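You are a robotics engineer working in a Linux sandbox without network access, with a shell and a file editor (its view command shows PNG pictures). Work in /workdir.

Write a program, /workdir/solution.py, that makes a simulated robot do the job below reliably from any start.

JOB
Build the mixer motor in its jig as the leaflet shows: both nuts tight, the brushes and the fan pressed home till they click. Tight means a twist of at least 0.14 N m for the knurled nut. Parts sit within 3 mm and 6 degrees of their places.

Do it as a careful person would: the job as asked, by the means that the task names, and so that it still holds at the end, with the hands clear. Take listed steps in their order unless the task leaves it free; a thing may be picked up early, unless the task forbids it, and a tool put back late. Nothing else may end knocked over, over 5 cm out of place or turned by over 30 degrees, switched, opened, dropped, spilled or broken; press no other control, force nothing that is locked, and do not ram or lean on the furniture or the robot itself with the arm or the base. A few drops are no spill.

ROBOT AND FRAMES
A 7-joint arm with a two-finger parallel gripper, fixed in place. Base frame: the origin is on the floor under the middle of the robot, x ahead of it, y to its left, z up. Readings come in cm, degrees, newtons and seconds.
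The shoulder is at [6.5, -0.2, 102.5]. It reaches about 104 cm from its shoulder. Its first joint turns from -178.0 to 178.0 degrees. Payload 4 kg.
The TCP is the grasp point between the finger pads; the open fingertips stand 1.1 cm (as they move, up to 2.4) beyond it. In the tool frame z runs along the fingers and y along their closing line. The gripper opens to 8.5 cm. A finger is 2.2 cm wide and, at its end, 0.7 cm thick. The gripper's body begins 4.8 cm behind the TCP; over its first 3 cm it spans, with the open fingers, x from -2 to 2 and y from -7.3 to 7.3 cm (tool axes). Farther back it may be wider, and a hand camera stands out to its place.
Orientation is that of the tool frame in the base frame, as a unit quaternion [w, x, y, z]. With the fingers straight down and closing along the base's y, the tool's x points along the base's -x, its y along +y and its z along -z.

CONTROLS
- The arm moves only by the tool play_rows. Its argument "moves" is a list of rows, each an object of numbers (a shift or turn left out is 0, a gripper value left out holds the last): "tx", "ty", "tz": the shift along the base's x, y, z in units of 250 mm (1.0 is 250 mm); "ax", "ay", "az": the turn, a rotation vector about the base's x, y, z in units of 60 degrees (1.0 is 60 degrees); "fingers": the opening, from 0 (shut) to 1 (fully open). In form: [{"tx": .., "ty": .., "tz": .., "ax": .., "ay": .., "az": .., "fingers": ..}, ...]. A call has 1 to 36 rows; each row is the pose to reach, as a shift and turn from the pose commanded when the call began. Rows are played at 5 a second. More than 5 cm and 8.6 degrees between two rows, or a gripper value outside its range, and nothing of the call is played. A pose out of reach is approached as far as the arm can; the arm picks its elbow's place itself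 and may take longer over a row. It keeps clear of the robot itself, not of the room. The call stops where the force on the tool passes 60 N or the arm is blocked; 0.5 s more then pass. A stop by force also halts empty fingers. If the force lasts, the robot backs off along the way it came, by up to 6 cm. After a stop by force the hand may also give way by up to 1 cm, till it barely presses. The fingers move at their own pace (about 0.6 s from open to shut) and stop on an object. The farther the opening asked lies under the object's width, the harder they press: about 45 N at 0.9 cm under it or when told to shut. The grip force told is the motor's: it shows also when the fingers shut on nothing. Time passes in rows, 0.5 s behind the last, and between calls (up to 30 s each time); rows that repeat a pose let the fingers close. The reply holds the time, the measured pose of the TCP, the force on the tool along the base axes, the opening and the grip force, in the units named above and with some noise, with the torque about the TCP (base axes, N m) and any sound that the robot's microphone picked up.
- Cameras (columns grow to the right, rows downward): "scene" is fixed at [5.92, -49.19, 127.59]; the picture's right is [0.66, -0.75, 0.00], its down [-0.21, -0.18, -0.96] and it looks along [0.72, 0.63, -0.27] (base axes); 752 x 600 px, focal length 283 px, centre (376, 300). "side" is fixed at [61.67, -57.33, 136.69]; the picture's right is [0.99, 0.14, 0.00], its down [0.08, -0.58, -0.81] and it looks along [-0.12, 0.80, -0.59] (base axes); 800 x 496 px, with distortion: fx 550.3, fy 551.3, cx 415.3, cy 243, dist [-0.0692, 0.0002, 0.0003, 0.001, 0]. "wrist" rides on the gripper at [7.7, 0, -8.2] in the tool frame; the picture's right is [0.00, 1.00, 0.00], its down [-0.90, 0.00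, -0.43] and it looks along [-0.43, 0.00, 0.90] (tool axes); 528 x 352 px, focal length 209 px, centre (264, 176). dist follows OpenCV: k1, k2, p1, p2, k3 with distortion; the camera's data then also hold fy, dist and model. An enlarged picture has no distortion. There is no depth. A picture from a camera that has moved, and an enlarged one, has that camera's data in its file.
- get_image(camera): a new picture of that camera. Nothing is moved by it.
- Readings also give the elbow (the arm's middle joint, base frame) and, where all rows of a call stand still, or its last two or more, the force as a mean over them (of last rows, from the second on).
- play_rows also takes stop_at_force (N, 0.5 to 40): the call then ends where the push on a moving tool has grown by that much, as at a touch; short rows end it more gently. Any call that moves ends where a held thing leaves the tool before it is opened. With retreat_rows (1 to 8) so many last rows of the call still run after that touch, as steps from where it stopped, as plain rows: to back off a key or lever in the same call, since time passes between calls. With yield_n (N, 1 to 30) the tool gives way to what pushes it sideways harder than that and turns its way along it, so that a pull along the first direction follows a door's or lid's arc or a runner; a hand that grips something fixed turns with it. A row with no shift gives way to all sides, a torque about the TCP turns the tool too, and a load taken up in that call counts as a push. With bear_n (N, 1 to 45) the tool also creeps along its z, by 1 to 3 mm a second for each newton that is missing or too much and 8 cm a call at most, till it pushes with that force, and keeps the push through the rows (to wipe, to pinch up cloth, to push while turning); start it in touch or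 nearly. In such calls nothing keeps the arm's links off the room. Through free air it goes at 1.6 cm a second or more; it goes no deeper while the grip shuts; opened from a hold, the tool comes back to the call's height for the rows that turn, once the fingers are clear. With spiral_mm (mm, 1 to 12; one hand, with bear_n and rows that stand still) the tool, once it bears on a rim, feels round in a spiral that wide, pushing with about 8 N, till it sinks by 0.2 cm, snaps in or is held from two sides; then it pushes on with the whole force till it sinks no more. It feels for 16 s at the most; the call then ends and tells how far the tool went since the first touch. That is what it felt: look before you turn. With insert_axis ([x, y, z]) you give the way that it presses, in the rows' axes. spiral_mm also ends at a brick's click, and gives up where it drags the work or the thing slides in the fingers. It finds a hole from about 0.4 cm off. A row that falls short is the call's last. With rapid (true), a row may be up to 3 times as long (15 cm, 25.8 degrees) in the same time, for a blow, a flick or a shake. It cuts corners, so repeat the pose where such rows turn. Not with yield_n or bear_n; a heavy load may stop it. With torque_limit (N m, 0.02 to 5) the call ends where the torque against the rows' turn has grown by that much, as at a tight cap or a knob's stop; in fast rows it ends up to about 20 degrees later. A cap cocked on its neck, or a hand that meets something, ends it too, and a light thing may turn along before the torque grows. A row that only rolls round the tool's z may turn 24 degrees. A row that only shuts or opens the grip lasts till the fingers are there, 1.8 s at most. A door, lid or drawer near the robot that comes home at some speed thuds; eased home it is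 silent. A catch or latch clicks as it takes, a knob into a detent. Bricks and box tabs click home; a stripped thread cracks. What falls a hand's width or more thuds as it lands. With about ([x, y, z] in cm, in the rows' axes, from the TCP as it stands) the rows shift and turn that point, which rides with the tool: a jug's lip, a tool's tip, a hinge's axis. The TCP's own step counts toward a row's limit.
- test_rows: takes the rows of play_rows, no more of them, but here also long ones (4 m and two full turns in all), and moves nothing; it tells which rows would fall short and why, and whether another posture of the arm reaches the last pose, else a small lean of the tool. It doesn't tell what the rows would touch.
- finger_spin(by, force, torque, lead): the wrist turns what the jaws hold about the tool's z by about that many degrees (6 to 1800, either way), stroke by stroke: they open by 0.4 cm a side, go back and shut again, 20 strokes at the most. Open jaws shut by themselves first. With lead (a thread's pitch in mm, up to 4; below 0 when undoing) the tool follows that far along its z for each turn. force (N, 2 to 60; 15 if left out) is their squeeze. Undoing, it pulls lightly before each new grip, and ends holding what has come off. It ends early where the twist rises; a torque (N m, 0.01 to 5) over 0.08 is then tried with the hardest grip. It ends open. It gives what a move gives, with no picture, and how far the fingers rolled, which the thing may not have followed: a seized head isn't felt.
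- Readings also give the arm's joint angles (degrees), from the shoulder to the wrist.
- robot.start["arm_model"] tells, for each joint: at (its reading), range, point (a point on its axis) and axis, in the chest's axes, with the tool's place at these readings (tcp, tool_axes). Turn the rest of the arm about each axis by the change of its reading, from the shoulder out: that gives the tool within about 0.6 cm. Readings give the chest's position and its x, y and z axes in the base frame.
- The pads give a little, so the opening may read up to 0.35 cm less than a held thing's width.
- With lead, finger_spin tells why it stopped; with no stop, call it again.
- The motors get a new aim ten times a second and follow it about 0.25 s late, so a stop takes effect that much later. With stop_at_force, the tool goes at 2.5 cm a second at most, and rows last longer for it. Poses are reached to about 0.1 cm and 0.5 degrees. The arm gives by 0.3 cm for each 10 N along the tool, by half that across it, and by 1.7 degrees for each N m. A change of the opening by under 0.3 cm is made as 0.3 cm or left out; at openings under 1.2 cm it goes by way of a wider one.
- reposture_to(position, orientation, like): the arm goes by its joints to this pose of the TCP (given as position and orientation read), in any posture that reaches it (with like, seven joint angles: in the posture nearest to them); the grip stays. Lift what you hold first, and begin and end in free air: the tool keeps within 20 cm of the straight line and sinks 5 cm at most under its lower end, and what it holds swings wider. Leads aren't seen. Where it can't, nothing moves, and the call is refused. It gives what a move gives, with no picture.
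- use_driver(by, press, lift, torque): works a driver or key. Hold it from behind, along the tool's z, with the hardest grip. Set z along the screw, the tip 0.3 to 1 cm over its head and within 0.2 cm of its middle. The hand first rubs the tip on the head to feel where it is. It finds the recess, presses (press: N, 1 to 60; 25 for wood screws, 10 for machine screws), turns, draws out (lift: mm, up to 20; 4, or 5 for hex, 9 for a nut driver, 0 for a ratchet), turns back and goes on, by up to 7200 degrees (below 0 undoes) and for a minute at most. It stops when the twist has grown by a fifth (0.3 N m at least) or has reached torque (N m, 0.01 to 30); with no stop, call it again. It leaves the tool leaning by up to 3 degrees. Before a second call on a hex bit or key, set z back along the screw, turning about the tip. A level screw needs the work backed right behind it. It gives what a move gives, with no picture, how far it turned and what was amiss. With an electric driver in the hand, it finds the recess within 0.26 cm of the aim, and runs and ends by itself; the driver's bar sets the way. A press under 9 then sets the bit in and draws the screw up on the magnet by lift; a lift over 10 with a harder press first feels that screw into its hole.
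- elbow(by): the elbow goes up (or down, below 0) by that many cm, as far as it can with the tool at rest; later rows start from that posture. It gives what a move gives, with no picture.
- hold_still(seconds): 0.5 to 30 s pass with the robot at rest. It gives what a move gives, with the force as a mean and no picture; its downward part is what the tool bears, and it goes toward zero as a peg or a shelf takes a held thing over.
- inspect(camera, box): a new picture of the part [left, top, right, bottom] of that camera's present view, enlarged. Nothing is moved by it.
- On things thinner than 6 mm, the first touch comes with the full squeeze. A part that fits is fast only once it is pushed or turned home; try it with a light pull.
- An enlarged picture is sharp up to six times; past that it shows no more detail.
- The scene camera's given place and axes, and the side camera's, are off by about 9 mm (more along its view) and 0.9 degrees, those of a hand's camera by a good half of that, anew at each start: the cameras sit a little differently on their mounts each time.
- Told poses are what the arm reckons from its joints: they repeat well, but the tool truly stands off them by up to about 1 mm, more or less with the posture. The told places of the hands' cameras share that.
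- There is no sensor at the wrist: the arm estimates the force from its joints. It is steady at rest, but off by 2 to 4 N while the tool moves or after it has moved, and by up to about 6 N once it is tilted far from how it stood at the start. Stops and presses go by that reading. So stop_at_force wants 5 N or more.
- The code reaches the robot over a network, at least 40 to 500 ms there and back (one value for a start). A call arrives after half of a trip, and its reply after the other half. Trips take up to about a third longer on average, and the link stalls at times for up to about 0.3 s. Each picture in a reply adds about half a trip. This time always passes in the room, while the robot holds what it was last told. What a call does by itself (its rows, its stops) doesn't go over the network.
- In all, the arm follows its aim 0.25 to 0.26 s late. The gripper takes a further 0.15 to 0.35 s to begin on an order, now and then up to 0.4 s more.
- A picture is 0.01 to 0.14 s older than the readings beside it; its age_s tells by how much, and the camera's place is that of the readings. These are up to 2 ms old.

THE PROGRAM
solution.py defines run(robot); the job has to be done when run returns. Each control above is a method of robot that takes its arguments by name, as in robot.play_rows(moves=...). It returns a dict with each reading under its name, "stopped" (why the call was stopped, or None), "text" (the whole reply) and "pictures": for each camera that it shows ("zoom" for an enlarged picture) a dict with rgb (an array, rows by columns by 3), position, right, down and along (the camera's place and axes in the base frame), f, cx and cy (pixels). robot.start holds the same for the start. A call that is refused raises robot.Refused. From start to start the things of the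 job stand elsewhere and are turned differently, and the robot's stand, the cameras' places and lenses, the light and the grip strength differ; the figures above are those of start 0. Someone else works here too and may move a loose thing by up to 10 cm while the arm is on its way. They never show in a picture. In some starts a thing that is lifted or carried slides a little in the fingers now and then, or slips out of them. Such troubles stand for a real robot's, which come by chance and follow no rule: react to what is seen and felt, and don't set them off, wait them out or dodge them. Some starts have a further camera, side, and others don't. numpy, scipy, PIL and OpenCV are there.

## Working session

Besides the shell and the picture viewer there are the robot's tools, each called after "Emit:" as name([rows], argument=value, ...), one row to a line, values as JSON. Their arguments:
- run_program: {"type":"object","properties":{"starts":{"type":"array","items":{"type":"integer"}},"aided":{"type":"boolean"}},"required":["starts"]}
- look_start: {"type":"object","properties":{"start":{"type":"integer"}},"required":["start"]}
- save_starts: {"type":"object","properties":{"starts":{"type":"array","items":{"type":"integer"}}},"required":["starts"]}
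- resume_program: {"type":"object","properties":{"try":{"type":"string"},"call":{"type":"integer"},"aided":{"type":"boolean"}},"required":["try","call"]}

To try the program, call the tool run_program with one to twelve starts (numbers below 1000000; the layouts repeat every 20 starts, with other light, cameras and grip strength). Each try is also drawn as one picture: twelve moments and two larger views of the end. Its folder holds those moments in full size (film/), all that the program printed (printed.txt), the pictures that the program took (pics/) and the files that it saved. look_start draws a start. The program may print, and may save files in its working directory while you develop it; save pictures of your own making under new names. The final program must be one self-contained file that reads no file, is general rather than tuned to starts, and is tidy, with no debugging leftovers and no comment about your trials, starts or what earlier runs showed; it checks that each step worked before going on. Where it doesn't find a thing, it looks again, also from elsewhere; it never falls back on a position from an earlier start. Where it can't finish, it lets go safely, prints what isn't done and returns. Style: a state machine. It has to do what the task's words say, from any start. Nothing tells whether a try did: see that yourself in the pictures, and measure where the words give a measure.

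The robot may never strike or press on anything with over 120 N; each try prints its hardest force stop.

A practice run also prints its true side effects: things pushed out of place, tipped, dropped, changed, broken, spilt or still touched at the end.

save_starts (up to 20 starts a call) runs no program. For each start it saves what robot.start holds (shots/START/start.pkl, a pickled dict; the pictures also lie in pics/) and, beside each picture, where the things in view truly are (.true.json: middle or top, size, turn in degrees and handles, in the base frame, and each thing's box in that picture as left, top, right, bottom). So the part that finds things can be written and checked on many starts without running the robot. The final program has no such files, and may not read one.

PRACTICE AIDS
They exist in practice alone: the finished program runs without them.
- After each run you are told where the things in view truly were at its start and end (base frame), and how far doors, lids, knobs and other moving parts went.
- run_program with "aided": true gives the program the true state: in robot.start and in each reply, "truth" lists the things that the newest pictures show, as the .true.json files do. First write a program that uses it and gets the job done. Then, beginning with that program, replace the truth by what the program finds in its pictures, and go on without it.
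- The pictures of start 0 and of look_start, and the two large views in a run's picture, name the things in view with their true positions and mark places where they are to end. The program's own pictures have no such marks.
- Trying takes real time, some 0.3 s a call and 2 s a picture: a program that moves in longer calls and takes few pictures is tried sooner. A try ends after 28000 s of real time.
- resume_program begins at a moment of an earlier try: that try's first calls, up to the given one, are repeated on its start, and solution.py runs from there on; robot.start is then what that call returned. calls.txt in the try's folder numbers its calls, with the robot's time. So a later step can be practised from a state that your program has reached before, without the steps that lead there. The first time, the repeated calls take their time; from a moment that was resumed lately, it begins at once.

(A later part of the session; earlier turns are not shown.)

```bash
cd /workdir && cat src/80_job.py
```

```text
# ---------------------------------------------------------------- the state machine

PECKS = [(0.11, angle) for angle in (0, 180, 60, 240, 120, 300)] + [(0.22, angle) for angle in range(0, 360, 40)]
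BRUSH_TRIES = [(0, 0), (0, 0.14), (0, -0.14), (0.13, 0.05), (-0.13, 0.05), (0, 0.28), (0, -0.26),
               (0.13, 0.2), (-0.13, 0.2), (0.13, -0.12), (-0.13, -0.12), (0.25, 0.05), (-0.25, 0.05)]
CIRCLES = [(radius, angle) for radius in (0.1, 0.2) for angle in range(0, 360, 45)]
RINGS = ((42, -8, 18), (53, -13, 15), (62, -18, 13))       # distance, lean and spacing of the survey's views
FAIR = 4.0                                                 # a grasp that costs more is worth a regrasp


class Job(Worker):
    def __init__(self, robot):
        super().__init__(robot)
        self.jig = self.part = self.views = self.chosen = self.placing = self.bias = None
        self.done, self.staging, self.lost = [], False, False
        self.troubles = self.searches = 0

    @property
    def step(self):
        return STEPS[len(self.done)]

    @property
    def frame(self):
        """The motor's frame: that of the lower bracket, once it stands in the jig."""
        return self.done[0].pose if self.done else self.jig.pose @ shift(z=1.0)

    def advance(self, state):
        """Run one state. Returns the next one."""
        try:
            return getattr(self, state)()
        except (Trouble, self.arm.robot.Refused) as trouble:
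            note(f"TROUBLE in {state}: {trouble}")
            self.troubles += 1
            return "recover" if self.troubles <= 10 else None

    def recover(self):
        arm = self.arm
        if self.lost and not self.held:
            return "survey"
        if self.held and arm.gripped is None:
            self.bench.things.remove(self.held)
            self.held = None
            return "survey"
        if self.held:
            raise RuntimeError("recover with a thing in the hand")
        return "choose" if self.bench else "survey"

    # -- finding things

    def glide(self, polar):
        """Move through the free air high over the bench."""
        arm = self.arm
        for _ in range(4):
            if arm.play(eased(arm, arm.here(), np.array(polar, float), 4.0), FULL_OPEN):
                return
            if not arm.shied:
                break
        raise Trouble("the arm was stopped on its way")

    def survey(self):
        """Take pictures all over the table; each new search does so from other places."""
        arm, level = self.arm, self.arm.shoulder[2] + 4.5
        if self.bench:
            self.travel(arm.from_polar(raised(arm, arm.here(), level)))
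        self.views, span = [], (-34, 104)
        for ring, (distance, lean, spacing) in enumerate(RINGS):
            bearings = np.arange(span[1] - self.searches * 0.4 % 1 * spacing, span[0] - spacing / 2, -spacing)
            for bearing in bearings[::-1] if ring == 1 else bearings:
                self.glide([bearing, distance - 2 * (self.searches % 3), level, 0, lean, 0])
                self.views.append(arm.look([132, 12 - 6 * ring, 396, 188 - 6 * ring]))
            if ring == 0:
                if arm.eye.table is None:
                    arm.eye.table = table_colour([view.rgb for view in self.views])
                seen = [b for b, view in zip(bearings, self.views) if hue_map(view, "table")[:120, 130:400].mean() > 0.1]
                span = (min(seen), max(seen)) if seen else span
        self.searches += 1
        return "take_stock" if self.bench else "calibrate"

    def calibrate(self):
        """Find the jig, and with it the true place of the hand camera."""
        arm, views = self.arm, []
        placed = find_jig(self.views, table_height(self.views))
        if placed is None:
            raise Trouble("the jig is not in sight")
        jig = Thing("jig", placed)
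        bearing, top = arm.polar(placed)[0], placed[:3, 3] + 1.8 * Z
        for roll, lean, height in ((-120, (0, 0), 22), (-120, (0, 0), 36), (0, (0, 0), 36), (0, (0, 0), 22),
                                   (0, (30, 0), 21), (0, (-30, 0), 21), (0, (0, -28), 21), (120, (0, 0), 22)):
            rotation = arm.from_polar([bearing, 1, 0, *lean, roll])[:3, :3]
            self.glide(arm.polar(pose(top + rotation[:, 2] * height / rotation[2, 2], rotation)))
            views.append(arm.look_at(jig.skin[::20], 2.0))
        jig.pose, misfit = calibrate(arm.eye, views, placed)
        note("calibrated", jig=jig.pose[:3, 3], misfit=misfit)
        if misfit > 0.12:
            raise Trouble("the views of the jig disagree")
        self.jig, self.bench = jig, Bench(jig.pose[2, 3])
        self.bench.things.append(jig)
        self.bench.outline = table_outline(Chart(self.bench, self.views, jig.centre, 62))
        return "take_stock"

    def missing(self):
        return [kind for kind in KINDS for _ in range(KINDS[kind].count - len(self.bench.all(kind)))]

    def take_stock(self):
        """Strike out what is no longer in its place, and find what is missing."""
        bench = self.bench
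        if not bench.all("leaflet"):
            bench.things += find_leaflet(Chart(bench, self.views, self.jig.centre, 70, 0.8), self.arm.shoulder)
        chart = Chart(bench, self.views, self.jig.centre, 62)
        bench.things = [thing for thing in bench.things if thing.fitted or thing.kind not in KINDS or still_there(chart, thing)]
        if self.searches > 2:
            bench.mirages = []
        new = census(chart, self.missing())
        stock(self, new)
        self.views, self.lost = None, False
        return "survey" if self.searches == 1 and (self.missing() or not bench.all("leaflet")) else "choose"

    def examine(self, thing):
        """Look at a loose thing from close by, to see just how it lies."""
        views = [self.view_of(thing)]
        views.append(self.view_of(thing, views))
        placed, share, flat = fit_closely(self.bench, thing, views)
        note("located", thing, placed, share, views, flat=flat)
        if share < 0.33:
            self.bench.things.remove(thing)
            self.bench.mirages.append(thing)
            self.lost = True
            raise Trouble(f"the {thing.kind} is not where it was seen")
        thing.pose, thing.flat, thing.examined = placed, flat, True

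    # -- choosing what to pick up, and how

    def choose(self):
        if len(self.done) == len(STEPS):
            return None
        loose = [thing for thing in self.bench.loose() if thing.kind == self.step.kind]
        if not loose:
            return "survey" if self.searches < 5 else None
        if abs(self.arm.joints[2]) > 40:
            self.arm.read(self.arm.robot.elbow(by=25))
        self.part = min(loose, key=lambda thing: np.linalg.norm(thing.centre - self.jig.centre) - 30 * thing.shifts)
        self.examine(self.part)
        return "plan"

    def step_cost(self, thing, *ignored):
        return grasp_for_step(self.arm, self.room(thing, *ignored), thing, self.step, self.frame)

    def stage(self, thing):
        """Where to shift a thing: the step's part so that the step can follow, any other out of the way."""
        def sequel(shifted):
            if thing is self.part:
                return min(self.step_cost(shifted, thing)[0], 12 - 3 * shifted.pose[2, 2])
            distance = np.linalg.norm(shifted.centre - self.part.centre)
            return 6 * ramp(distance, 16, 8) + (1 - shifted.pose[2, 2]) * (thing.kind not in ("armature", "sleeve"))

        return Staging(self.arm, self.bench, thing, sequel)

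    def neighbours(self, thing):
        """The other loose things, the nearest first, each with its distance."""
        tree = cKDTree(thing.skin)
        others = [(tree.query(other.skin)[0].min(), other) for other in self.bench.loose() if other is not thing]
        return sorted(others, key=lambda pair: pair[0])

    def way_to_shift(self, thing, chain=()):
        """The thing and a grasp to shift it by; or, if others hinder that, one of them and a grasp for that."""
        near = [other for distance, other in self.neighbours(thing) if distance < 6 and other not in chain]
        loads = [other for other in near if lies_on(other, thing)]
        if not loads and thing.shifts < 3:
            grasp = self.stage(thing).grasp()[1]
            if grasp:
                return thing, grasp
        for other in (loads or near)[:3] if len(chain) < 2 else ():
            found = self.way_to_shift(other, (*chain, thing))
            if found:
                return found
        return None

    def next_move(self):
        """What to pick up next, by which grasp, and whether it is only to be shifted."""
        part, loose = self.part, self.bench.loose()
        for thing in loose if not self.done else ():
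            found = thing is not part and crowds(thing, self.frame) and self.way_to_shift(thing, (part,))
            if found:
                return (*found, True)
        cost, grasp = self.step_cost(part)
        ready = grasp and (part.flat or part.shifts > 1) and not any(lies_on(other, part) for other in loose if other is not part)
        if ready and (cost < FAIR or part.shifts):
            return part, grasp, False
        if part.shifts and not grasp:
            for thing in sorted(loose, key=lambda thing: min(np.linalg.norm(thing.centre - at.centre) for at in (part, self.jig)))[1:5]:
                found = self.step_cost(part, thing)[1] and self.way_to_shift(thing, (part,))
                if found:
                    return (*found, True)
        found = self.way_to_shift(part)
        if found:
            return (*found, True)
        if grasp:
            return part, grasp, False
        raise Trouble(f"there is no way to grasp the {part.kind}")

    def plan(self):
        """Settle on the next move, looking closely at whatever the hand or the thing would pass narrowly."""
        doubtful = [other for distance, other in self.neighbours(self.part) if distance < 1.0 and not other.examined]
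        if not doubtful:
            thing, grasp, self.staging = self.next_move()
            self.chosen = (thing, grasp)
            tools = [thing.pose @ grasp.hold @ shift(z=-back) for back in (0, 2, 4.5)]
            doubtful = [other for other in self.bench.loose() if not other.examined
                        and (other is thing or min(hand_gap(tool, open_wide(grasp.grip), other.skin) for tool in tools) < 0.9)]
            note("grasp", kind=thing.kind, staging=self.staging, pitch=grasp.pitch, hold=grasp.hold[:3, 3], polar=self.arm.polar(tools[0]))
        for other in doubtful:
            self.examine(other)
        return "plan" if doubtful else "pick"

    def pick(self):
        self.take(*self.chosen)
        return "set_down" if self.staging else "bring"

    def set_down(self):
        """Put the thing in the hand down on bare table."""
        arm, thing = self.arm, self.held
        self.check_hold()
        cost, placed = self.stage(thing).best(self.hold, self.grasp.grip.width)
        if placed is None:
            raise Trouble(f"there is no room to put the {thing.kind} down")
        note("set down", cost=cost, at=placed[:3, 3], polar=arm.polar(placed @ self.hold))
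        self.travel(shift(z=3) @ placed @ self.hold)
        self.check_hold()
        goal = placed @ self.hold
        goal[2, 3] += max(0.0, self.bench.height + 0.12 - hand_lowest(goal, self.grasp.grip.width))
        arm.go(shift(z=0.7) @ goal, 0.5, stop_at_force=9)
        arm.go(shift(z=0.5) @ goal, 0.2)
        arm.go(goal, 0.1, stop_at_force=7)
        self.let_go()
        thing.examined, thing.flat, thing.shifts = False, True, thing.shifts + 1
        arm.go(arm.tool @ shift(z=-4.5), 0.8)
        return "choose"

    # -- fitting a part

    def goal(self, short):
        """The tool's pose with the part this far short of home."""
        return self.bias @ self.frame @ pose(-self.step.way * short) @ self.placing.home @ self.hold

    @property
    def way(self):
        return self.frame[:3, :3] @ self.step.way

    def shortfall(self):
        point = carry(inv(self.hold), (0, 0, 0))
        return float((carry(self.goal(0), point) - carry(self.arm.tool, point)) @ self.way)

    def bring(self):
        arm, step = self.arm, self.step
        self.check_hold()
        self.bias, arm.heard = np.eye(4), []
        self.placing = best_placing(arm, self.room(), step, self.frame, self.hold, self.grasp.grip.width)
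        if self.placing.home is None:
            raise Trouble("no placing")
        note("placing", cost=self.placing.cost, drop=self.placing.drop, polar=arm.polar(self.goal(0)))
        self.travel(self.goal(step.lead + step.hover))
        return "insert"

    def anchor(self, view, point, reach=9.0, kinds=None):
        """How the motor's parts round this point stand off their recorded places, as this view has them."""
        def moved(x):
            return pose(point) @ twist(x) @ pose(-point)

        sights = []
        for thing in [self.jig] + self.done:
            if kinds is None or thing.kind in kinds:
                near = thing.solid.within(lambda p, q=carry(inv(thing.pose), point): np.linalg.norm(p - q, axis=1) < reach)
                sights.append((view, near, lambda x, at=thing.pose: moved(x) @ at, self.bench.screens(point, thing)))
        x, share = align(sights, (0.1, 0.1, 0.04, 0.05, 0.05, 0.3), 0.35)
        note("anchor", x=x, share=share, show=([view], [(s[1], s[2](x)) for s in sights]))
        return moved(x)

    def aim(self):
        """Look at the part and its place together, and line them up."""
        arm, step = self.arm, self.step
        self.check_hold()
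        entry = carry(self.frame @ self.placing.home, (0, 0, 0)) - self.way * step.lead
        around = entry + step.guide[0] * np.array([(a, b, 0) for a in (-0.6, 0.6) for b in (-0.6, 0.6)] + [(0, 0, -0.8)])
        self.bias = self.anchor(arm.look_at(around, 0.5), entry, *step.guide)
        self.line_up()

    def line_up(self):
        """Creep up to the entry, correcting as the part comes on."""
        arm, step, errs = self.arm, self.step, []
        for gap in (0.9, 0.5, 0.35, 0.25, 0.2, 0.2):
            arm.go(self.goal(step.lead + gap), 0.4 if gap > 0.6 else 0.2)
            off = carry(arm.tool @ inv(self.hold), (0, 0, 0)) - carry(self.goal(step.lead + gap) @ inv(self.hold), (0, 0, 0))
            errs.append(np.linalg.norm(np.cross(off, self.way)))
            if gap < 0.4 and errs[-1] < 0.04:
                break
        note("aimed", errs=errs)

    def feed(self, short, pace, force=7):
        """Go on until the part is this far short of home, or is really held up."""
        arm = self.arm
        for _ in range(8):
            before = self.shortfall()
            if arm.go(self.goal(short), pace, stop_at_force=force):
                return True
            if before - self.shortfall() < 0.07:
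                break
        return False

    def work_in(self, end, enough):
        """Feed the part on to `end`. Held up with more than `enough` to go, try a little to each side."""
        arm, tries, centre, deepest = self.arm, 0, self.bias, self.shortfall()
        side = unit(np.cross(self.way, self.frame[:3, 0]))
        while tries <= len(PECKS):
            first = max(end, self.shortfall() - 0.9)
            if self.feed(first, 0.1) and (first == end or self.feed(end, 0.3)) or self.shortfall() < enough:
                return True
            short = self.shortfall()
            note("held up", short=short, force=arm.force, tries=tries)
            if short < deepest - 0.6:
                tries, centre, deepest = 0, self.bias, short
            arm.go(self.goal(short + 0.4), 0.2)
            radius, angle = PECKS[tries % len(PECKS)]
            self.bias, tries = pose(turn(self.way, angle) @ side * radius) @ centre, tries + 1
            arm.go(self.goal(short + 0.3), 0.1)
        return False

    def insert(self):
        arm, step = self.arm, self.step
        self.aim()
        if step.kind == "brush":
            return "plug"
        drop = self.placing.drop
        if not self.work_in(drop if drop > 0.4 else -0.4, max(drop, step.tight) + 0.25):
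            raise Trouble("stuck")
        note("inserted", short=self.shortfall(), force=arm.force, off=arm.tool[:3, 3] - self.goal(0)[:3, 3], sound=heard(arm.text))
        if step.kind in ("nut", "fan"):
            return step.kind
        if step.kind == "bearing":
            self.press(self.goal(0), 12)
            return "seat"
        return "release"

    def press(self, home, most, slack=None):
        """Push toward this pose of the tool, on its line, till a click is heard or the force is `most`; then ease off.

        Held up by more than `slack`, the tool feels round in a small circle. Returns whether it clicked.
        """
        arm, way, side = self.arm, self.way, unit(np.cross(self.way, self.frame[:3, 0]))
        arm.aim, start, rest = arm.tool, arm.tool, arm.force
        offsets, offset, sliding = iter(CIRCLES), np.zeros(3), False
        for _ in range(70):
            error = home[:3, 3] + offset - arm.tool[:3, 3]
            ahead, lacking = error @ way, most - (rest - arm.force) @ way
            note("push", short=ahead, off=error - way * ahead, force=arm.force, sound=heard(arm.text))
            if heard(arm.text) or ahead < -0.45:
                break
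            if lacking < 1.5:
                radius, angle = next(offsets, (None, None))
                if slack is None or ahead < slack or radius is None:
                    break
                error = error - offset
                offset = turn(way, angle) @ side * radius
                error = error + offset
            stride = np.clip(lacking / 20, -0.1, 0.55 if sliding and ahead > 1.1 else 0.25)
            before = arm.tool[:3, 3]
            arm.push(way * stride + 0.8 * (error - way * ahead), 0.2)
            sliding = (arm.tool[:3, 3] - before) @ way > 0.6 * stride > 0
        clicked = bool(heard(arm.text))
        eased_off = pose(way * ((arm.tool[:3, 3] - start[:3, 3]) @ way) + offset) @ start
        arm.play(arm.line(arm.aim, eased_off, 0.4), base=arm.aim)
        return clicked

    def seat(self):
        """Let the bearing go and press it home with the fingertips."""
        arm, thing = self.arm, self.held
        short = self.shortfall()
        self.let_go()
        thing.pose = self.frame @ self.placing.home
        arm.go(shift(z=1.3) @ arm.tool, 0.4)
        opening = 1.1 if len(self.done) > 4 else 0.5
        arm.set_fingers(opening)
        edge = -1.1 if self.arm.tool[2, 0] > 0.2 else 0
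        rotation = arm.tool[:3, :3]
        goal = pose(carry(self.bias @ thing.pose, (0, 0, 0.7)) - rotation @ (edge, 0, tip_reach(opening)), rotation)
        arm.go(shift(z=short + 0.5) @ goal, 0.3)
        arm.go(shift(z=short + 0.3) @ goal, 0.1)
        arm.go(shift(z=-0.2) @ goal, 0.1, stop_at_force=6)
        self.press(goal, 42, 0.15)
        note("seated", off=arm.tool[:3, 3] - goal[:3, 3])
        arm.go(shift(z=4) @ arm.tool, 0.8)
        return "verify"

    def nut(self):
        arm = self.arm
        arm.gripped = None
        for _ in range(4):
            arm.read(arm.robot.finger_spin(by=900, force=15, torque=0.25, lead=1.0))
            note("spun", short=self.shortfall(), width=arm.opening, text=arm.text[-260:])
            if arm.stopped:
                break
        arm.aim = arm.tool
        return "release"

    def give(self):
        """How far the top of the motor has given way to the part."""
        top = self.done[7]
        view = self.arm.look_at(top.skin[::10], 1.0)
        shifts = np.arange(-0.6, 1.2, 0.04)
        scores = sweep(top.solid, self.bias @ top.pose, shifts[:, None] * self.way, [view], 0.08, self.bench.screens(top.centre, top))
        note("give", shift=shifts[scores.argmax()], score=scores.max(), show=([view], [(top.solid, pose(shifts[scores.argmax()] * self.way) @ self.bias @ top.pose)]))
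        return shifts[scores.argmax()]

    def plug(self):
        """Slide a brush part way into its holder. A miss is seen, not felt: the motor tips that easily."""
        arm, step, centre = self.arm, self.step, self.bias
        across = np.cross(Z, self.way)
        for aside, up in BRUSH_TRIES:
            if aside or up:
                self.bias = pose(across * aside + Z * up) @ centre
                self.line_up()
            arm.push(self.way * (self.shortfall() - step.lead + 0.55), 0.09)
            if self.shortfall() + self.give() < step.lead - 0.22:
                break
            arm.push(-self.way * 0.85, 0.15)
            if self.give() < -0.15:
                break
        else:
            raise Trouble("the brush finds no way in")
        for reach in (0.15, 0.25, 0.35):
            arm.push(self.way * (self.shortfall() - 0.8), 0.09)
            if self.shortfall() + self.give() < 0.97:
                break
            wiggle = [pose(d * reach * k) @ arm.aim for d in (Z, across, Z) for k in (0.5, 1, 0.5, 0, -0.5, -1, -0.5, 0)]
            arm.play(wiggle, base=arm.aim)
        thing, short = self.held, self.shortfall()
        self.let_go()
        thing.pose = pose(-self.way * short) @ self.frame @ self.placing.home
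        arm.go(shift(z=4) @ arm.tool, 0.5)
        return "pinch"

    def pinch(self):
        """Squeeze a brush home: one finger on its cap, the other behind the upper bracket."""
        arm, brush, top = self.arm, self.part, self.done[7]
        home = self.frame @ self.placing.home
        width = 6.76
        poses = [home @ shift(3.2) @ spin(Z, -12 * side) @ pose((-1.41, -2.15 * side, 0.4), tool_down(yaw))
                 for side in (1, -1) for yaw in (90, -90)]
        tips = min(poses, key=lambda tool: strain(arm, tool @ shift(z=-2)))
        self.travel(tips @ shift(z=-7.5), FULL_OPEN)
        view = arm.look_at(np.vstack([top.skin[::10], brush.skin[::10]]), 0.8)
        bias = self.anchor(view, top.centre, 6.0, ("upper bracket",))
        shorts, screens = np.arange(-0.1, 1.5, 0.04), self.bench.screens(brush.centre, brush)
        found = []
        for sag in (0, 3, 6, 9, 12):
            placed = bias @ home @ shift(1.2, 0, 0.7) @ spin(Y, -sag) @ shift(-1.2, 0, -0.7)
            scores = sweep(brush.solid, placed, -shorts[:, None] * self.way, [view], 0.08, screens)
            found.append((scores.max(), shorts[scores.argmax()], 2.9 * math.tan(math.radians(sag)), placed))
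        score, short, sag, placed = max(found, key=lambda f: f[0])
        note("brush stands", short=short, sag=sag, score=[f[0] for f in found], show=([view], [(brush.solid, pose(-self.way * short) @ placed)]))

        def hand(left, opening, rise):
            """The pose with the outer finger on the cap of a brush that is `left` short of home."""
            return pose(Z * rise - self.way * (left + (width - opening) / 2)) @ bias @ tips @ shift(z=-tip_reach(opening))

        start = hand((short + FULL_OPEN - width) / 2, FULL_OPEN, -sag / 2)
        arm.go(shift(z=2.4) @ start, 0.6)
        arm.go(shift(z=2.0) @ start, 0.2)
        if not arm.go(start, 0.2, stop_at_force=7):
            note("pinch stopped", off=arm.tool[:3, 3] - start[:3, 3], force=arm.force)
        if sag > 0.2:
            arm.go(hand(short - 0.2, FULL_OPEN, -sag / 2), 0.1)
            arm.go(hand(short - 0.45, FULL_OPEN, sag / 2), 0.08)
            short -= 0.3
        last = -1.1
        for left in np.arange(short + 0.1, -1.2, -0.36):
            opening = width + max(left, 0)
            arm.play([hand(max(left, 0), opening, sag / 2)] * 2, width + left, base=arm.aim)
            note("push", left=left, width=arm.opening, force=arm.force, torque=arm.torque, sound=arm.heard)
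            if left < last:
                break
            if "snap" in arm.heard:
                last = max(last, min(left, -0.1))
        arm.play([hand(0.8, FULL_OPEN, sag / 2)], FULL_OPEN, base=arm.aim)
        brush.pose = home
        arm.go(shift(z=5) @ arm.tool, 0.6)
        return "verify"

    def fan(self):
        self.press(self.goal(0), 50)
        return "release"

    def release(self):
        arm, thing = self.arm, self.held
        self.let_go()
        thing.pose = self.frame @ self.placing.home
        arm.go(shift(z=4) @ arm.tool, 0.8)
        return "verify"

    def verify(self):
        thing = self.part
        views = [self.view_of(thing)]
        views.append(self.view_of(thing, views))
        for view in views:
            view.tool = inv(self.anchor(view, thing.pose[:3, 3])) @ view.tool
        placed, share = refine(thing.solid, thing.pose, views, (0.1, 0.1, 0.2, 3, 3, 2), 0.4, self.bench.screens(thing.centre, thing))
        note("verified", thing, placed, share, views, local=(inv(self.frame) @ placed)[:3, 3], tilt=between(placed[:3, 2], Z))
        thing.pose, share = refine(thing.solid, thing.pose, views, (0.1, 0.1, 0.002, 0.02, 0.02, 1), 0.3, self.bench.screens(thing.centre, thing))
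        thing.fitted = True
        self.done.append(thing)
        self.troubles, self.searches = 0, 1
        return "choose"
```

```bash
cd /workdir && cat src/20_parts.py src/22_models.py src/30_vision.py src/45_world.py
```

```text
# ---------------------------------------------------------------- the hand

def tip_reach(opening):
    """How far the fingertips stand beyond the TCP."""
    return 1.13 + math.sqrt(5.715 ** 2 - (opening / 2 - 0.55) ** 2) - 4.355


def hand_boxes(opening):
    """The hand as boxes in the tool's frame: low corners, high corners, radii of the upright edges."""
    tip, y = tip_reach(opening), opening / 2
    finger = [(1.1, y, y + 0.75, tip - 3.8, tip),
              (0.8, y + 0.7, y + 1.4, tip - 3.8, tip - 0.6),
              (1.95, y + 0.1, y + 1.7, tip - 5.2, tip - 3.8),
              (1.4, y + 0.1, y + 3.15, tip - 5.7, tip - 4.4),
              (1.95, 0.6 + y * 0.3, min(y + 4.4, 7.3), tip - 7.2, tip - 5.2),
              (1.95, 0.0, 6.2 + y * 0.26, -9.5, tip - 7.2)]
    boxes = [(-x, min(s * a, s * b), z0, x, max(s * a, s * b), z1, 0) for x, a, b, z0, z1 in finger for s in (1, -1)]
    boxes += [(-2.0, -3.8, -7.9, 2.0, 3.8, -4.8, 0),      # palm
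              (-3.8, -3.8, -14.2, 3.8, 3.8, -7.9, 3.8),
              (-5.0, -1.6, -14.2, -3.5, 1.6, -10.0, 0),   # cable socket
              (3.0, -1.2, -14.0, 7.0, 1.2, -9.5, 0),      # camera and its bracket
              (5.5, -2.3, -12.5, 11.0, 2.3, -6.4, 0),
              (0.0, -4.8, -19.0, 8.0, 4.8, -14.2, 1.5),
              (-4.8, -4.8, -36.0, 4.8, 4.8, -14.2, 4.8)]  # wrist
    boxes = np.array(boxes)
    return boxes[:, :3], boxes[:, 3:6], boxes[:, 6]


SEEN_BOXES = slice(0, 13)


def hand_gap(tool, opening, points, most=3.0):
    """The distance from the hand to the nearest of the points, up to `most`."""
    low, high, radius = hand_boxes(opening)
    local = carry(inv(tool), points)
    local = local[((local > low.min(0) - most) & (local < high.max(0) + most)).all(1)]
    gap = most
    for a, b, r in zip(low, high, radius):
        q = np.abs(local - (a + b) / 2) - (b - a) / 2
        q = q[q.max(1) < gap]
        if len(q):
            side = np.hypot(*np.maximum(q[:, :2] + r, 0).T) + np.minimum((q[:, :2] + r).max(1), 0) - r
            depth = np.minimum(np.maximum(side, q[:, 2]), 0)
            gap = min(gap, (np.hypot(np.maximum(side, 0), np.maximum(q[:, 2], 0)) + depth).min())
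    return float(gap)


def hand_lowest(tool, opening):
    low, high, radius = hand_boxes(opening)
    up = tool[2, :3]
    half = (high - low) / 2 - radius[:, None] * (1, 1, 0)
    return float(((low + high) / 2 @ up - half @ np.abs(up) - radius * np.hypot(*up[:2])).min() + tool[2, 3])


# ---------------------------------------------------------------- the things
# Each stands on z = 0 of its own frame; x runs from stud to stud.

STUD_X = 3.9
STUDS = ((STUD_X, 0), (-STUD_X, 0))
PEGS = [(x, 3.5) for x in (-6, 0, 6)]
FEET = [(a * 3.6, b * 1.6) for a in (1, -1) for b in (1, -1)]


def seat(z):
    """A bearing's seat on a plate whose top is at z."""
    return [disc(2.86, z, z + 0.4), hole(2.26, z, z + 0.32).shows((0,)), hole(2.26, z + 0.32, z + 0.4, top=2.42),
            hole(1.2, z - 0.6, z)]


SHAPES = {
    "jig": [Prism(15, 10, 0.02, 0, 1.8)]
           + [p for at in FEET for p in (hole(1.06, 1.0, 1.8, at).shows(), hole(1.06, 1.72, 1.8, at, top=1.22))]
           + [disc(0.8, 1.8, 1.83, (a * 6.5, b * 3.95)) for a in (1, -1) for b in (1, -1)],
    "board": [Prism(20, 12, 0.02, 0, 0.8)] + [disc(0.55, 0.8, 1.4, (x, -2.5)) for x in (-7.5, -2.5, 2.5, 7.5)]
             + [p for at in PEGS for p in (disc(1.4, 0.8, 1.4, at), disc(0.55, 1.4, 2.0, at))],
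    "leaflet": [Prism(42, 29.7, 0.02, -0.2, 0, (0, 14.85))],
    "block": [Prism(8, 8, 0.02, 0, 2.4), hole(0.88, 0.6, 2.4).shows(), hole(0.88, 2.32, 2.4, top=1.04)],
    "lower bracket": [Prism(9.62, 5.02, 0.8, 1.12, 1.7)] + seat(1.7) + [disc(1.0, 0, 1.12, at) for at in FEET]
                     + [p for at in STUDS for p in (disc(1.2, 1.7, 5.0, at), disc(0.58, 5.0, 16.6, at).shows((0,), True),
                                                    disc(0.58, 16.6, 16.7, at, top=0.4).shows((1,)))],
    "bearing": [disc(2.2, 0, 0.7), hole(1.9, 0.66, 0.7).shows((1,)), disc(1.2, 0.6, 0.7), hole(0.84, 0, 0.7)],
    "air baffle": [disc(6.1, 0, 1.7), Prism(9.2, 1.6, 0.75, 1.42, 1.7), hole(5.5, 0.3, 1.7), hole(3.9, 0, 0.3)]
                  + [hole(0.7, 1.42, 1.7, at) for at in STUDS],
    "field coil": [disc(5.7, 1.0, 6.2), Prism(9.18, 1.34, 0.66, 1.0, 6.2)]
                  + [Prism(4, 0.5, 0.02, 0.9, 6.3, (0, y), cut=True) for y in (3, -3)]
                  + [p.shows() for z0, z1 in ((0, 1.0), (6.2, 7.2))
                     for p in (disc(5.3, z0, z1), Prism(6, 1.5, 0.02, z0, z1, cut=True))]
                  + [hole(3.9, 0, 7.2).shows(), hole(3.9, 6.12, 6.2).shows((1,))]
                  + [p for at in STUDS for p in (hole(0.66, 0, 7, at).shows(), hole(0.66, 6.12, 6.2, at, top=0.82))],
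    "armature": [disc(0.78, 0, 16.2), disc(0.6, 16.2, 17.6).shows((0,), True), disc(0.6, 17.6, 17.7, top=0.44).shows((1,)), disc(1.04, 1.9, 3.4, top=1.66),
                 disc(1.8, 3.4, 3.8, top=2.7).shows(), disc(2.7, 3.8, 4.6, top=3.3).shows(), disc(3.57, 4.6, 10),
                 disc(3.3, 10, 10.8, top=2.8).shows(), disc(2.8, 10.8, 11.3, top=1.9).shows(),
                 disc(2.38, 11.33, 13.5), disc(1.12, 13.5, 14.62, top=0.95)],
    "sleeve": [disc(1.2, 0, 4.2), hole(0.66, 0, 4.2).shows(), hole(0.66, 4.12, 4.2, top=0.82).shows((1,))],
    "upper bracket": [Prism(9.42, 2.5, 0.8, 2.5, 3.1), Prism(2.2, 6.4, 0.3, 2.5, 3.1)] + seat(3.1)
                     + [Prism(1.68, 1.7, 0.02, 0, 2.5, (0, y)) for y in (2.35, -2.35)]
                     + [hole(0.7, 2.5, 3.1, at) for at in STUDS],
    "nut": [disc(1.3, 0, 0.7), disc(1.88, 0.7, 1.6), hole(0.65, 0, 1.6)],
    "brush": [Prism(1.7, 1.4, 0.1, 0, 1.4, (-0.85, 0)), Prism(1.7, 0.6, 0.02, 0.4, 1.0, (0.85, 0))],
    "fan": [disc(5, 0.05, 0.24), disc(1.6, 0, 1.6)]
           + [Prism(4.96, 0.14, 0.02, 0.24, 1.22, angle=a).shows((1,)) for a in range(0, 180, 30)] + [hole(0.64, 0, 1.6)],
}
COARSE = {"jig": 0.25, "board": 0.25, "block": 0.25, "leaflet": 0.6}
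SOLIDS = {name: Solid(prisms, COARSE.get(name, 0.12)) for name, prisms in SHAPES.items()}


# ---------------------------------------------------------------- fitting solids to pictures

class View:
    """A picture of the hand camera, with the pose and opening that the hand had."""

    def __init__(self, picture, tool, opening, eye):
        self.rgb = np.ascontiguousarray(picture["rgb"][..., :3])
        self.f, self.centre = picture["f"], np.array([picture["cx"], picture["cy"]]) - 0.5
        self.tool, self.opening, self.eye = tool, opening, eye
        self.size = np.array(self.rgb.shape[1::-1])
        self.floor = 0.35 * float(self.rgb.mean()) + 5
        self.blurred, self.fields = {}, {}

    @property
    def camera(self):
        return self.tool @ self.eye.mount

    def pixels(self, local):
        return local[..., :2] / np.maximum(local[..., 2:], 1e-3) * self.f + self.centre

    def project(self, points):
        return self.pixels(carry(inv(self.camera), points))

    def holds(self, pixels, margin=3):
        return ((pixels > margin) & (pixels < self.size - 1 - margin)).all(-1)

    def smooth(self, blur):
        if blur not in self.blurred:
            if len(self.blurred) > 2:
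                self.blurred.clear()
            self.blurred[blur] = cv2.GaussianBlur(self.rgb.astype(np.float32), (0, 0), blur)
        return self.blurred[blur]

    def sample(self, pixels, blur):
        grid = pixels.astype(np.float32)
        return cv2.remap(self.smooth(blur), grid[..., 0], grid[..., 1], cv2.INTER_LINEAR,
                         borderMode=cv2.BORDER_REPLICATE)

    def edge_field(self, pixel):
        """Edge directions as doubled angles, in cells of about this many pixels."""
        shrink = 2 ** (max(0, round(2 * math.log2(pixel))) / 2)
        if shrink not in self.fields:
            small = cv2.resize(self.smooth(0.4 * shrink + 0.4), None, fx=1 / shrink, fy=1 / shrink,
                               interpolation=cv2.INTER_LINEAR)
            level = cv2.blur(small.mean(-1), (3, 3))[..., None] + self.floor
            gx, gy = (cv2.Sobel(small, cv2.CV_32F, *d, scale=0.25) / level for d in ((1, 0), (0, 1)))
            xx, yy, xy = (gx * gx).sum(-1), (gy * gy).sum(-1), (gx * gy).sum(-1)
            field = np.dstack([xx - yy, 2 * xy]) / (xx + yy + 0.12 ** 2)[..., None]
            self.fields[shrink] = cv2.GaussianBlur(field, (0, 0), 0.7)
        return self.fields[shrink], shrink

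    def behind_hand(self, points):
        """Which points (in the tool's frame) the fingers may hide."""
        low, high, _ = hand_boxes(self.opening)
        eye = self.eye.mount[:3, 3]
        enter, leave = ray_span(eye, (points - eye)[:, None], low[SEEN_BOXES] - self.eye.doubt,
                                high[SEEN_BOXES] + self.eye.doubt)
        return ((enter < leave) & (enter > 0) & (enter < 1)).any(1)

    def visible(self, solid, placed, others=()):
        """The contour points of a solid that this picture shows."""
        eye = self.camera[:3, 3]
        local_eye = carry(inv(placed), eye)
        edges = solid.contours(local_eye)
        edges = edges[self.holds(self.project(carry(placed, edges[:, :3])))]
        edges = edges[~self.behind_hand(carry(inv(self.tool) @ placed, edges[:, :3]))]
        edges = edges[~solid.hides(edges[:, :3] + 1.5 * solid.cell * edges[:, 6:], local_eye)]
        for other, at in others:
            lifted = carry(inv(at) @ placed, edges[:, :3] + 0.08 * edges[:, 6:])
            edges = edges[~other.hides(lifted, carry(inv(at), eye))]
        return edges


class Trace:
    """The contour of a solid in one view, and the picture's edges that lie beside it."""

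    def __init__(self, view, edges, to_camera, reach):
        self.view, self.edges, self.points = view, edges, edges[:, :3]
        local = carry(to_camera, self.points)
        self.origin = view.pixels(local)
        along = view.pixels(local + 0.01 * edges[:, 3:6] @ to_camera[:3, :3].T) - self.origin
        along /= np.linalg.norm(along, axis=1, keepdims=True) + 1e-12
        self.normal = along[:, ::-1] * (1, -1)
        self.scale = view.f / np.median(local[:, 2])
        step = max(1.0, reach * self.scale / 16)
        count = max(4, math.ceil(reach * self.scale / step))
        self.offsets = np.arange(-count - 2, count + 3) * step
        line = self.origin[:, None] + self.offsets[:, None] * self.normal[:, None]
        blur = round(0.8 * step * 2) / 2
        left, mid, right = (view.sample(line + k * 1.5 * step * along[:, None], blur) for k in (-1, 0, 1))
        mean = (left + mid + right) / 3
        level = mean[:, 1:-1].mean(-1) + view.floor
        across = np.linalg.norm(mean[:, 2:] - mean[:, :-2], axis=-1) / level
        lengthwise = np.linalg.norm(right - left, axis=-1)[:, 1:-1] / 1.5 / level
        before, here, after = across[:, :-2], across[:, 1:-1], across[:, 2:]
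        power = np.maximum(here - lengthwise[:, 1:-1], 0) ** 2
        self.strength = np.where((here > before) & (here >= after), power / (power + 0.06 ** 2), 0)
        bend = np.minimum(before - 2 * here + after, -1e-9)
        self.found = self.offsets[2:-2] + step * np.clip(0.5 * (before - after) / bend, -0.5, 0.5)

    def place(self, to_camera):
        return ((self.view.pixels(carry(to_camera, self.points)) - self.origin) * self.normal).sum(1)

    def match(self, place, spread):
        """For each point the way to its likeliest edge (cm), and that edge's weight."""
        gap = (self.found - place[:, None]) / self.scale
        spread = max(spread, 0.8 / self.scale)
        weight = self.strength * np.exp(-0.5 * (gap / spread) ** 2)
        best = (np.arange(len(gap)), weight.argmax(1))
        return gap[best], weight[best]


def align(sights, sigma, reach, start=None, finest=0.022):
    """Fit parameters with a prior of spread `sigma`, so that solids lie on the edges of pictures.

    A sight is (view, solid, function from the parameters to the solid's pose, what may hide it).
    Returns the parameters and the share of the contour that found an edge.
    """
    sigma = np.asarray(sigma, float)
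    x = np.zeros(len(sigma)) if start is None else np.array(start, float)
    spread, traces = reach / 2, []
    while True:
        traces = []
        for view, solid, placing, others in sights:
            edges = view.visible(solid, placing(x), others)
            if len(edges) > 8:
                traces.append((Trace(view, edges, inv(view.camera) @ placing(x), 2.5 * spread), placing))
        if not traces:
            return x, 0.0
        frames = [inv(trace.view.camera) for trace, _ in traces]
        for _ in range(6):
            rows, gaps, weights = [], [], []
            for (trace, placing), frame in zip(traces, frames):
                place = trace.place(frame @ placing(x))
                gap, weight = trace.match(place, spread)
                rows.append(np.stack([trace.place(frame @ placing(x + d)) - place
                                      for d in np.eye(len(x)) * 1e-3], 1) / (1e-3 * trace.scale))
                gaps.append(gap)
                weights.append(weight)
            rows, gaps, weights = np.vstack(rows), np.concatenate(gaps), np.concatenate(weights)
            trust = weights / (3 * spread) ** 2
            normal = rows.T @ (rows * trust[:, None]) + np.diag(sigma ** -2)
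            x = x + np.linalg.solve(normal, rows.T @ (gaps * trust) - x / sigma ** 2)
        if spread <= finest:
            return x, float(weights.mean())
        spread = max(finest, spread * 0.55)


def sweep(solid, placed, offsets, views, grain, others=(), most=160):
    """How well the solid's contour lies on edges when it is moved by each of the offsets."""
    total, count = np.zeros(len(offsets)), 0.0
    for view in views:
        edges = view.visible(solid, placed, others)
        if len(edges) < 12:
            continue
        weight = len(edges)
        edges = edges[np.linspace(0, len(edges) - 1, min(most, len(edges))).astype(int)]
        frame = inv(view.camera)
        local = carry(frame @ placed, edges[:, :3])
        along = view.pixels(local + 0.01 * edges[:, 3:6] @ (frame @ placed)[:3, :3].T) - view.pixels(local)
        angle = 2 * np.arctan2(along[:, 1], along[:, 0])
        field, shrink = view.edge_field(0.7 * grain * view.f / np.median(local[:, 2]))
        moved = local.astype(np.float32) + (offsets @ frame[:3, :3].T).astype(np.float32)[:, None]
        grid = ((view.pixels(moved) + 0.5) / shrink - 0.5).astype(np.float32)
        found = cv2.remap(field, grid[..., 0], grid[..., 1], cv2.INTER_LINEAR)
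        total -= weight * (found[..., 0] @ np.cos(angle) + found[..., 1] @ np.sin(angle)) / len(edges)
        count += weight
    return total / max(count, 1)


def lattice(reach, grain, depth=0.0):
    across = np.arange(-round(reach / grain), round(reach / grain) + 1) * grain
    up = np.arange(-round(depth / grain), round(depth / grain) + 1) * grain
    return np.stack(np.meshgrid(across, across, up), -1).reshape(-1, 3)


def search(solid, guess, views, reach, grain, yaws=(0,), depth=0.0, others=()):
    """The best pose among shifts of the guess and turns about the vertical, and its score."""
    offsets, best = lattice(reach, grain, depth), (guess, -1.0)
    for yaw in yaws:
        placed = pose(guess[:3, 3], turn(Z, yaw) @ guess[:3, :3])
        scores = sweep(solid, placed, offsets, views, grain, others)
        if scores.max() > best[1]:
            best = (pose(offsets[scores.argmax()]) @ placed, float(scores.max()))
    return best


def nudged(placed, six, pivot=(0, 0, 0)):
    """A pose shifted along and turned about the outer frame's axes, round a point of its own."""
    point = carry(placed, pivot)
    return pose(point) @ twist(six) @ pose(-point) @ placed


def refine(solid, guess, views, sigma, reach, others=()):
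    def placing(x):
        return nudged(guess, x, solid.middle)
    x, share = align([(view, solid, placing, others) for view in views], sigma, reach)
    return placing(x), share


# ---------------------------------------------------------------- what stands on the bench, and ways past it

class Thing:
    def __init__(self, kind, placed):
        self.kind, self.pose = kind, placed
        self.fitted, self.examined, self.flat, self.shifts = False, False, True, 0

    @property
    def solid(self):
        return SOLIDS[self.kind]

    @property
    def skin(self):
        return carry(self.pose, self.solid.skin)

    @property
    def centre(self):
        return carry(self.pose, self.solid.middle)


class Bench:
    def __init__(self, height):
        self.height, self.outline = height, None
        self.things, self.mirages = [], []

    def all(self, kind):
        return [thing for thing in self.things if thing.kind == kind]

    def loose(self):
        return [thing for thing in self.things if thing.kind in GRIPS and not thing.fitted]

    def support(self, points, kind):
        """The height of what a thing of this kind would stand on at these points."""
        height = np.full(points.shape[:-1], float(self.height))
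        for thing in self.all("jig") + self.all("board"):
            local, plate = carry(inv(thing.pose), points)[..., :2], thing.solid.prisms[0]
            height[(np.abs(local) < plate.half).all(-1)] = self.height + plate.z1
            for peg in PEGS if thing.kind == "board" and kind in ("bearing", "nut") else ():
                height[np.linalg.norm(local - peg, axis=-1) < 1.0] = self.height + (1.4 if kind == "bearing" else 2.0)
        return height

    def screens(self, near, *ignored):
        """The things that may hide something near this point."""
        return [(thing.solid, thing.pose) for thing in self.things
                if thing not in ignored and np.linalg.norm(thing.centre - near) < thing.solid.size + 16]


class Room:
    """The free space over the bench, with some things left out and perhaps a load in the hand."""

    def __init__(self, bench, *ignored, load=None):
        self.bench, self.height, self.load = bench, bench.height, load
        self.points = np.vstack([thing.skin for thing in bench.things if thing not in ignored] + [np.full((1, 3), 1e3)])
        self.tree = cKDTree(self.points)

    def hand_gap(self, tool, opening, most=3.0):
        return hand_gap(tool, opening, self.points, most)

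    def gap(self, tool, opening, most=3.0):
        gap = min(self.hand_gap(tool, opening, most), hand_lowest(tool, opening) - self.height)
        if self.load is not None:
            points = carry(tool, self.load)
            gap = min(gap, points[:, 2].min() - self.height, self.tree.query(points, distance_upper_bound=most)[0].min())
        return gap


def strain(arm, tool):
    """What a pose costs the arm: little in the middle of its range, infinity beyond it."""
    spare, bearing = arm.spare(tool), heading(tool[:3, 3] - arm.shoulder)
    if spare < 0 or abs(bearing) > 112:
        return math.inf
    roll = math.degrees(math.atan2(tool[1, 0] + tool[0, 1], tool[0, 0] - tool[1, 1]))
    return max(0, 3 - spare) / 3 + (wrap(roll - bearing) / 150) ** 4


def eased(arm, start, goal, pace):
    """Poses from one polar pose to another, gently started and ended."""
    way = goal - start
    shift_rows = np.linalg.norm([math.radians(way[0]) * max(start[1], goal[1]), way[1], way[2]]) / pace
    turn_rows = (abs(way[0] + way[5]) + np.hypot(*way[3:5]) * (1 + abs(way[5]) / 90)) / 7.5
    rows = max(shift_rows, turn_rows)
    if rows < 0.005:
        return []
    steps = np.r_[0.3, 0.7, np.ones(max(0, math.ceil(rows - 2))), 0.7, 0.3] if rows > 1 else np.ones(2)
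    return [arm.from_polar(start + way * share) for share in np.cumsum(steps) / steps.sum()]


def raised(arm, polar, level):
    """The polar pose at this height, drawn in as far as the arm needs."""
    polar = polar.copy()
    polar[2] = level
    for change in sorted(np.arange(-16, 13, 1.0), key=abs):
        if arm.spare(arm.from_polar(polar + np.eye(6)[1] * change)) > 0.2:
            return polar + np.eye(6)[1] * change
    return polar


def route(arm, room, goal, opening, pace=4.0):
    """A path to the goal that keeps clear of everything: direct, or else over the top."""
    start, end = arm.here(), arm.polar(goal)
    if abs(end[5]) > 175 and abs(start[5] - end[5]) > 300:
        end[5] -= 360 * np.sign(end[5])
    first, last = room.gap(arm.tool, opening), room.gap(goal, opening)

    def leg(a, b, most):
        """By how much a leg lacks the gap that it needs: `most`, or less near a tight end of the way."""
        checked, slack = eased(arm, a, b, 1.2), 0.0
        if not all(arm.spare(tool) > -0.3 for tool in checked[::3]):
            return -5.0
        for tool in checked:
            need = min(most, first - 0.15 + 0.2 * apart(tool, arm.tool), last - 0.15 + 0.2 * apart(tool, goal))
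            slack = min(slack, room.gap(tool, opening, max(need, 0) + 0.1) - need)
        return slack

    if min(first, last) > 1 and leg(start, end, 2.2) >= 0:
        return eased(arm, start, end, pace)
    best, best_slack = None, -math.inf
    for level in max(start[2], end[2]) + np.arange(0, 40, 3.0):
        up, over = raised(arm, start, level), raised(arm, end, level)
        for corners in ([start, up, over, end],
                        [start, up, np.r_[up[0], min(up[1], 52), level, 0, 0, up[5]],
                         np.r_[over[0], min(over[1], 52), level, 0, 0, over[5]], over, end]):
            needs = [min(first, 0.8) - 0.15] + [2.2] * (len(corners) - 3) + [min(last, 0.8) - 0.15]
            worst = min(leg(a, b, need) for a, b, need in zip(corners, corners[1:], needs))
            if worst > best_slack + 0.05 or worst >= 0:
                best, best_slack = corners, worst
            if worst >= 0:
                break
        if best_slack >= 0:
            break
    if best_slack < -0.6:
        raise Trouble("no free way for the arm")
    return [tool for a, b in zip(best, best[1:]) for tool in eased(arm, a, b, pace)]
```

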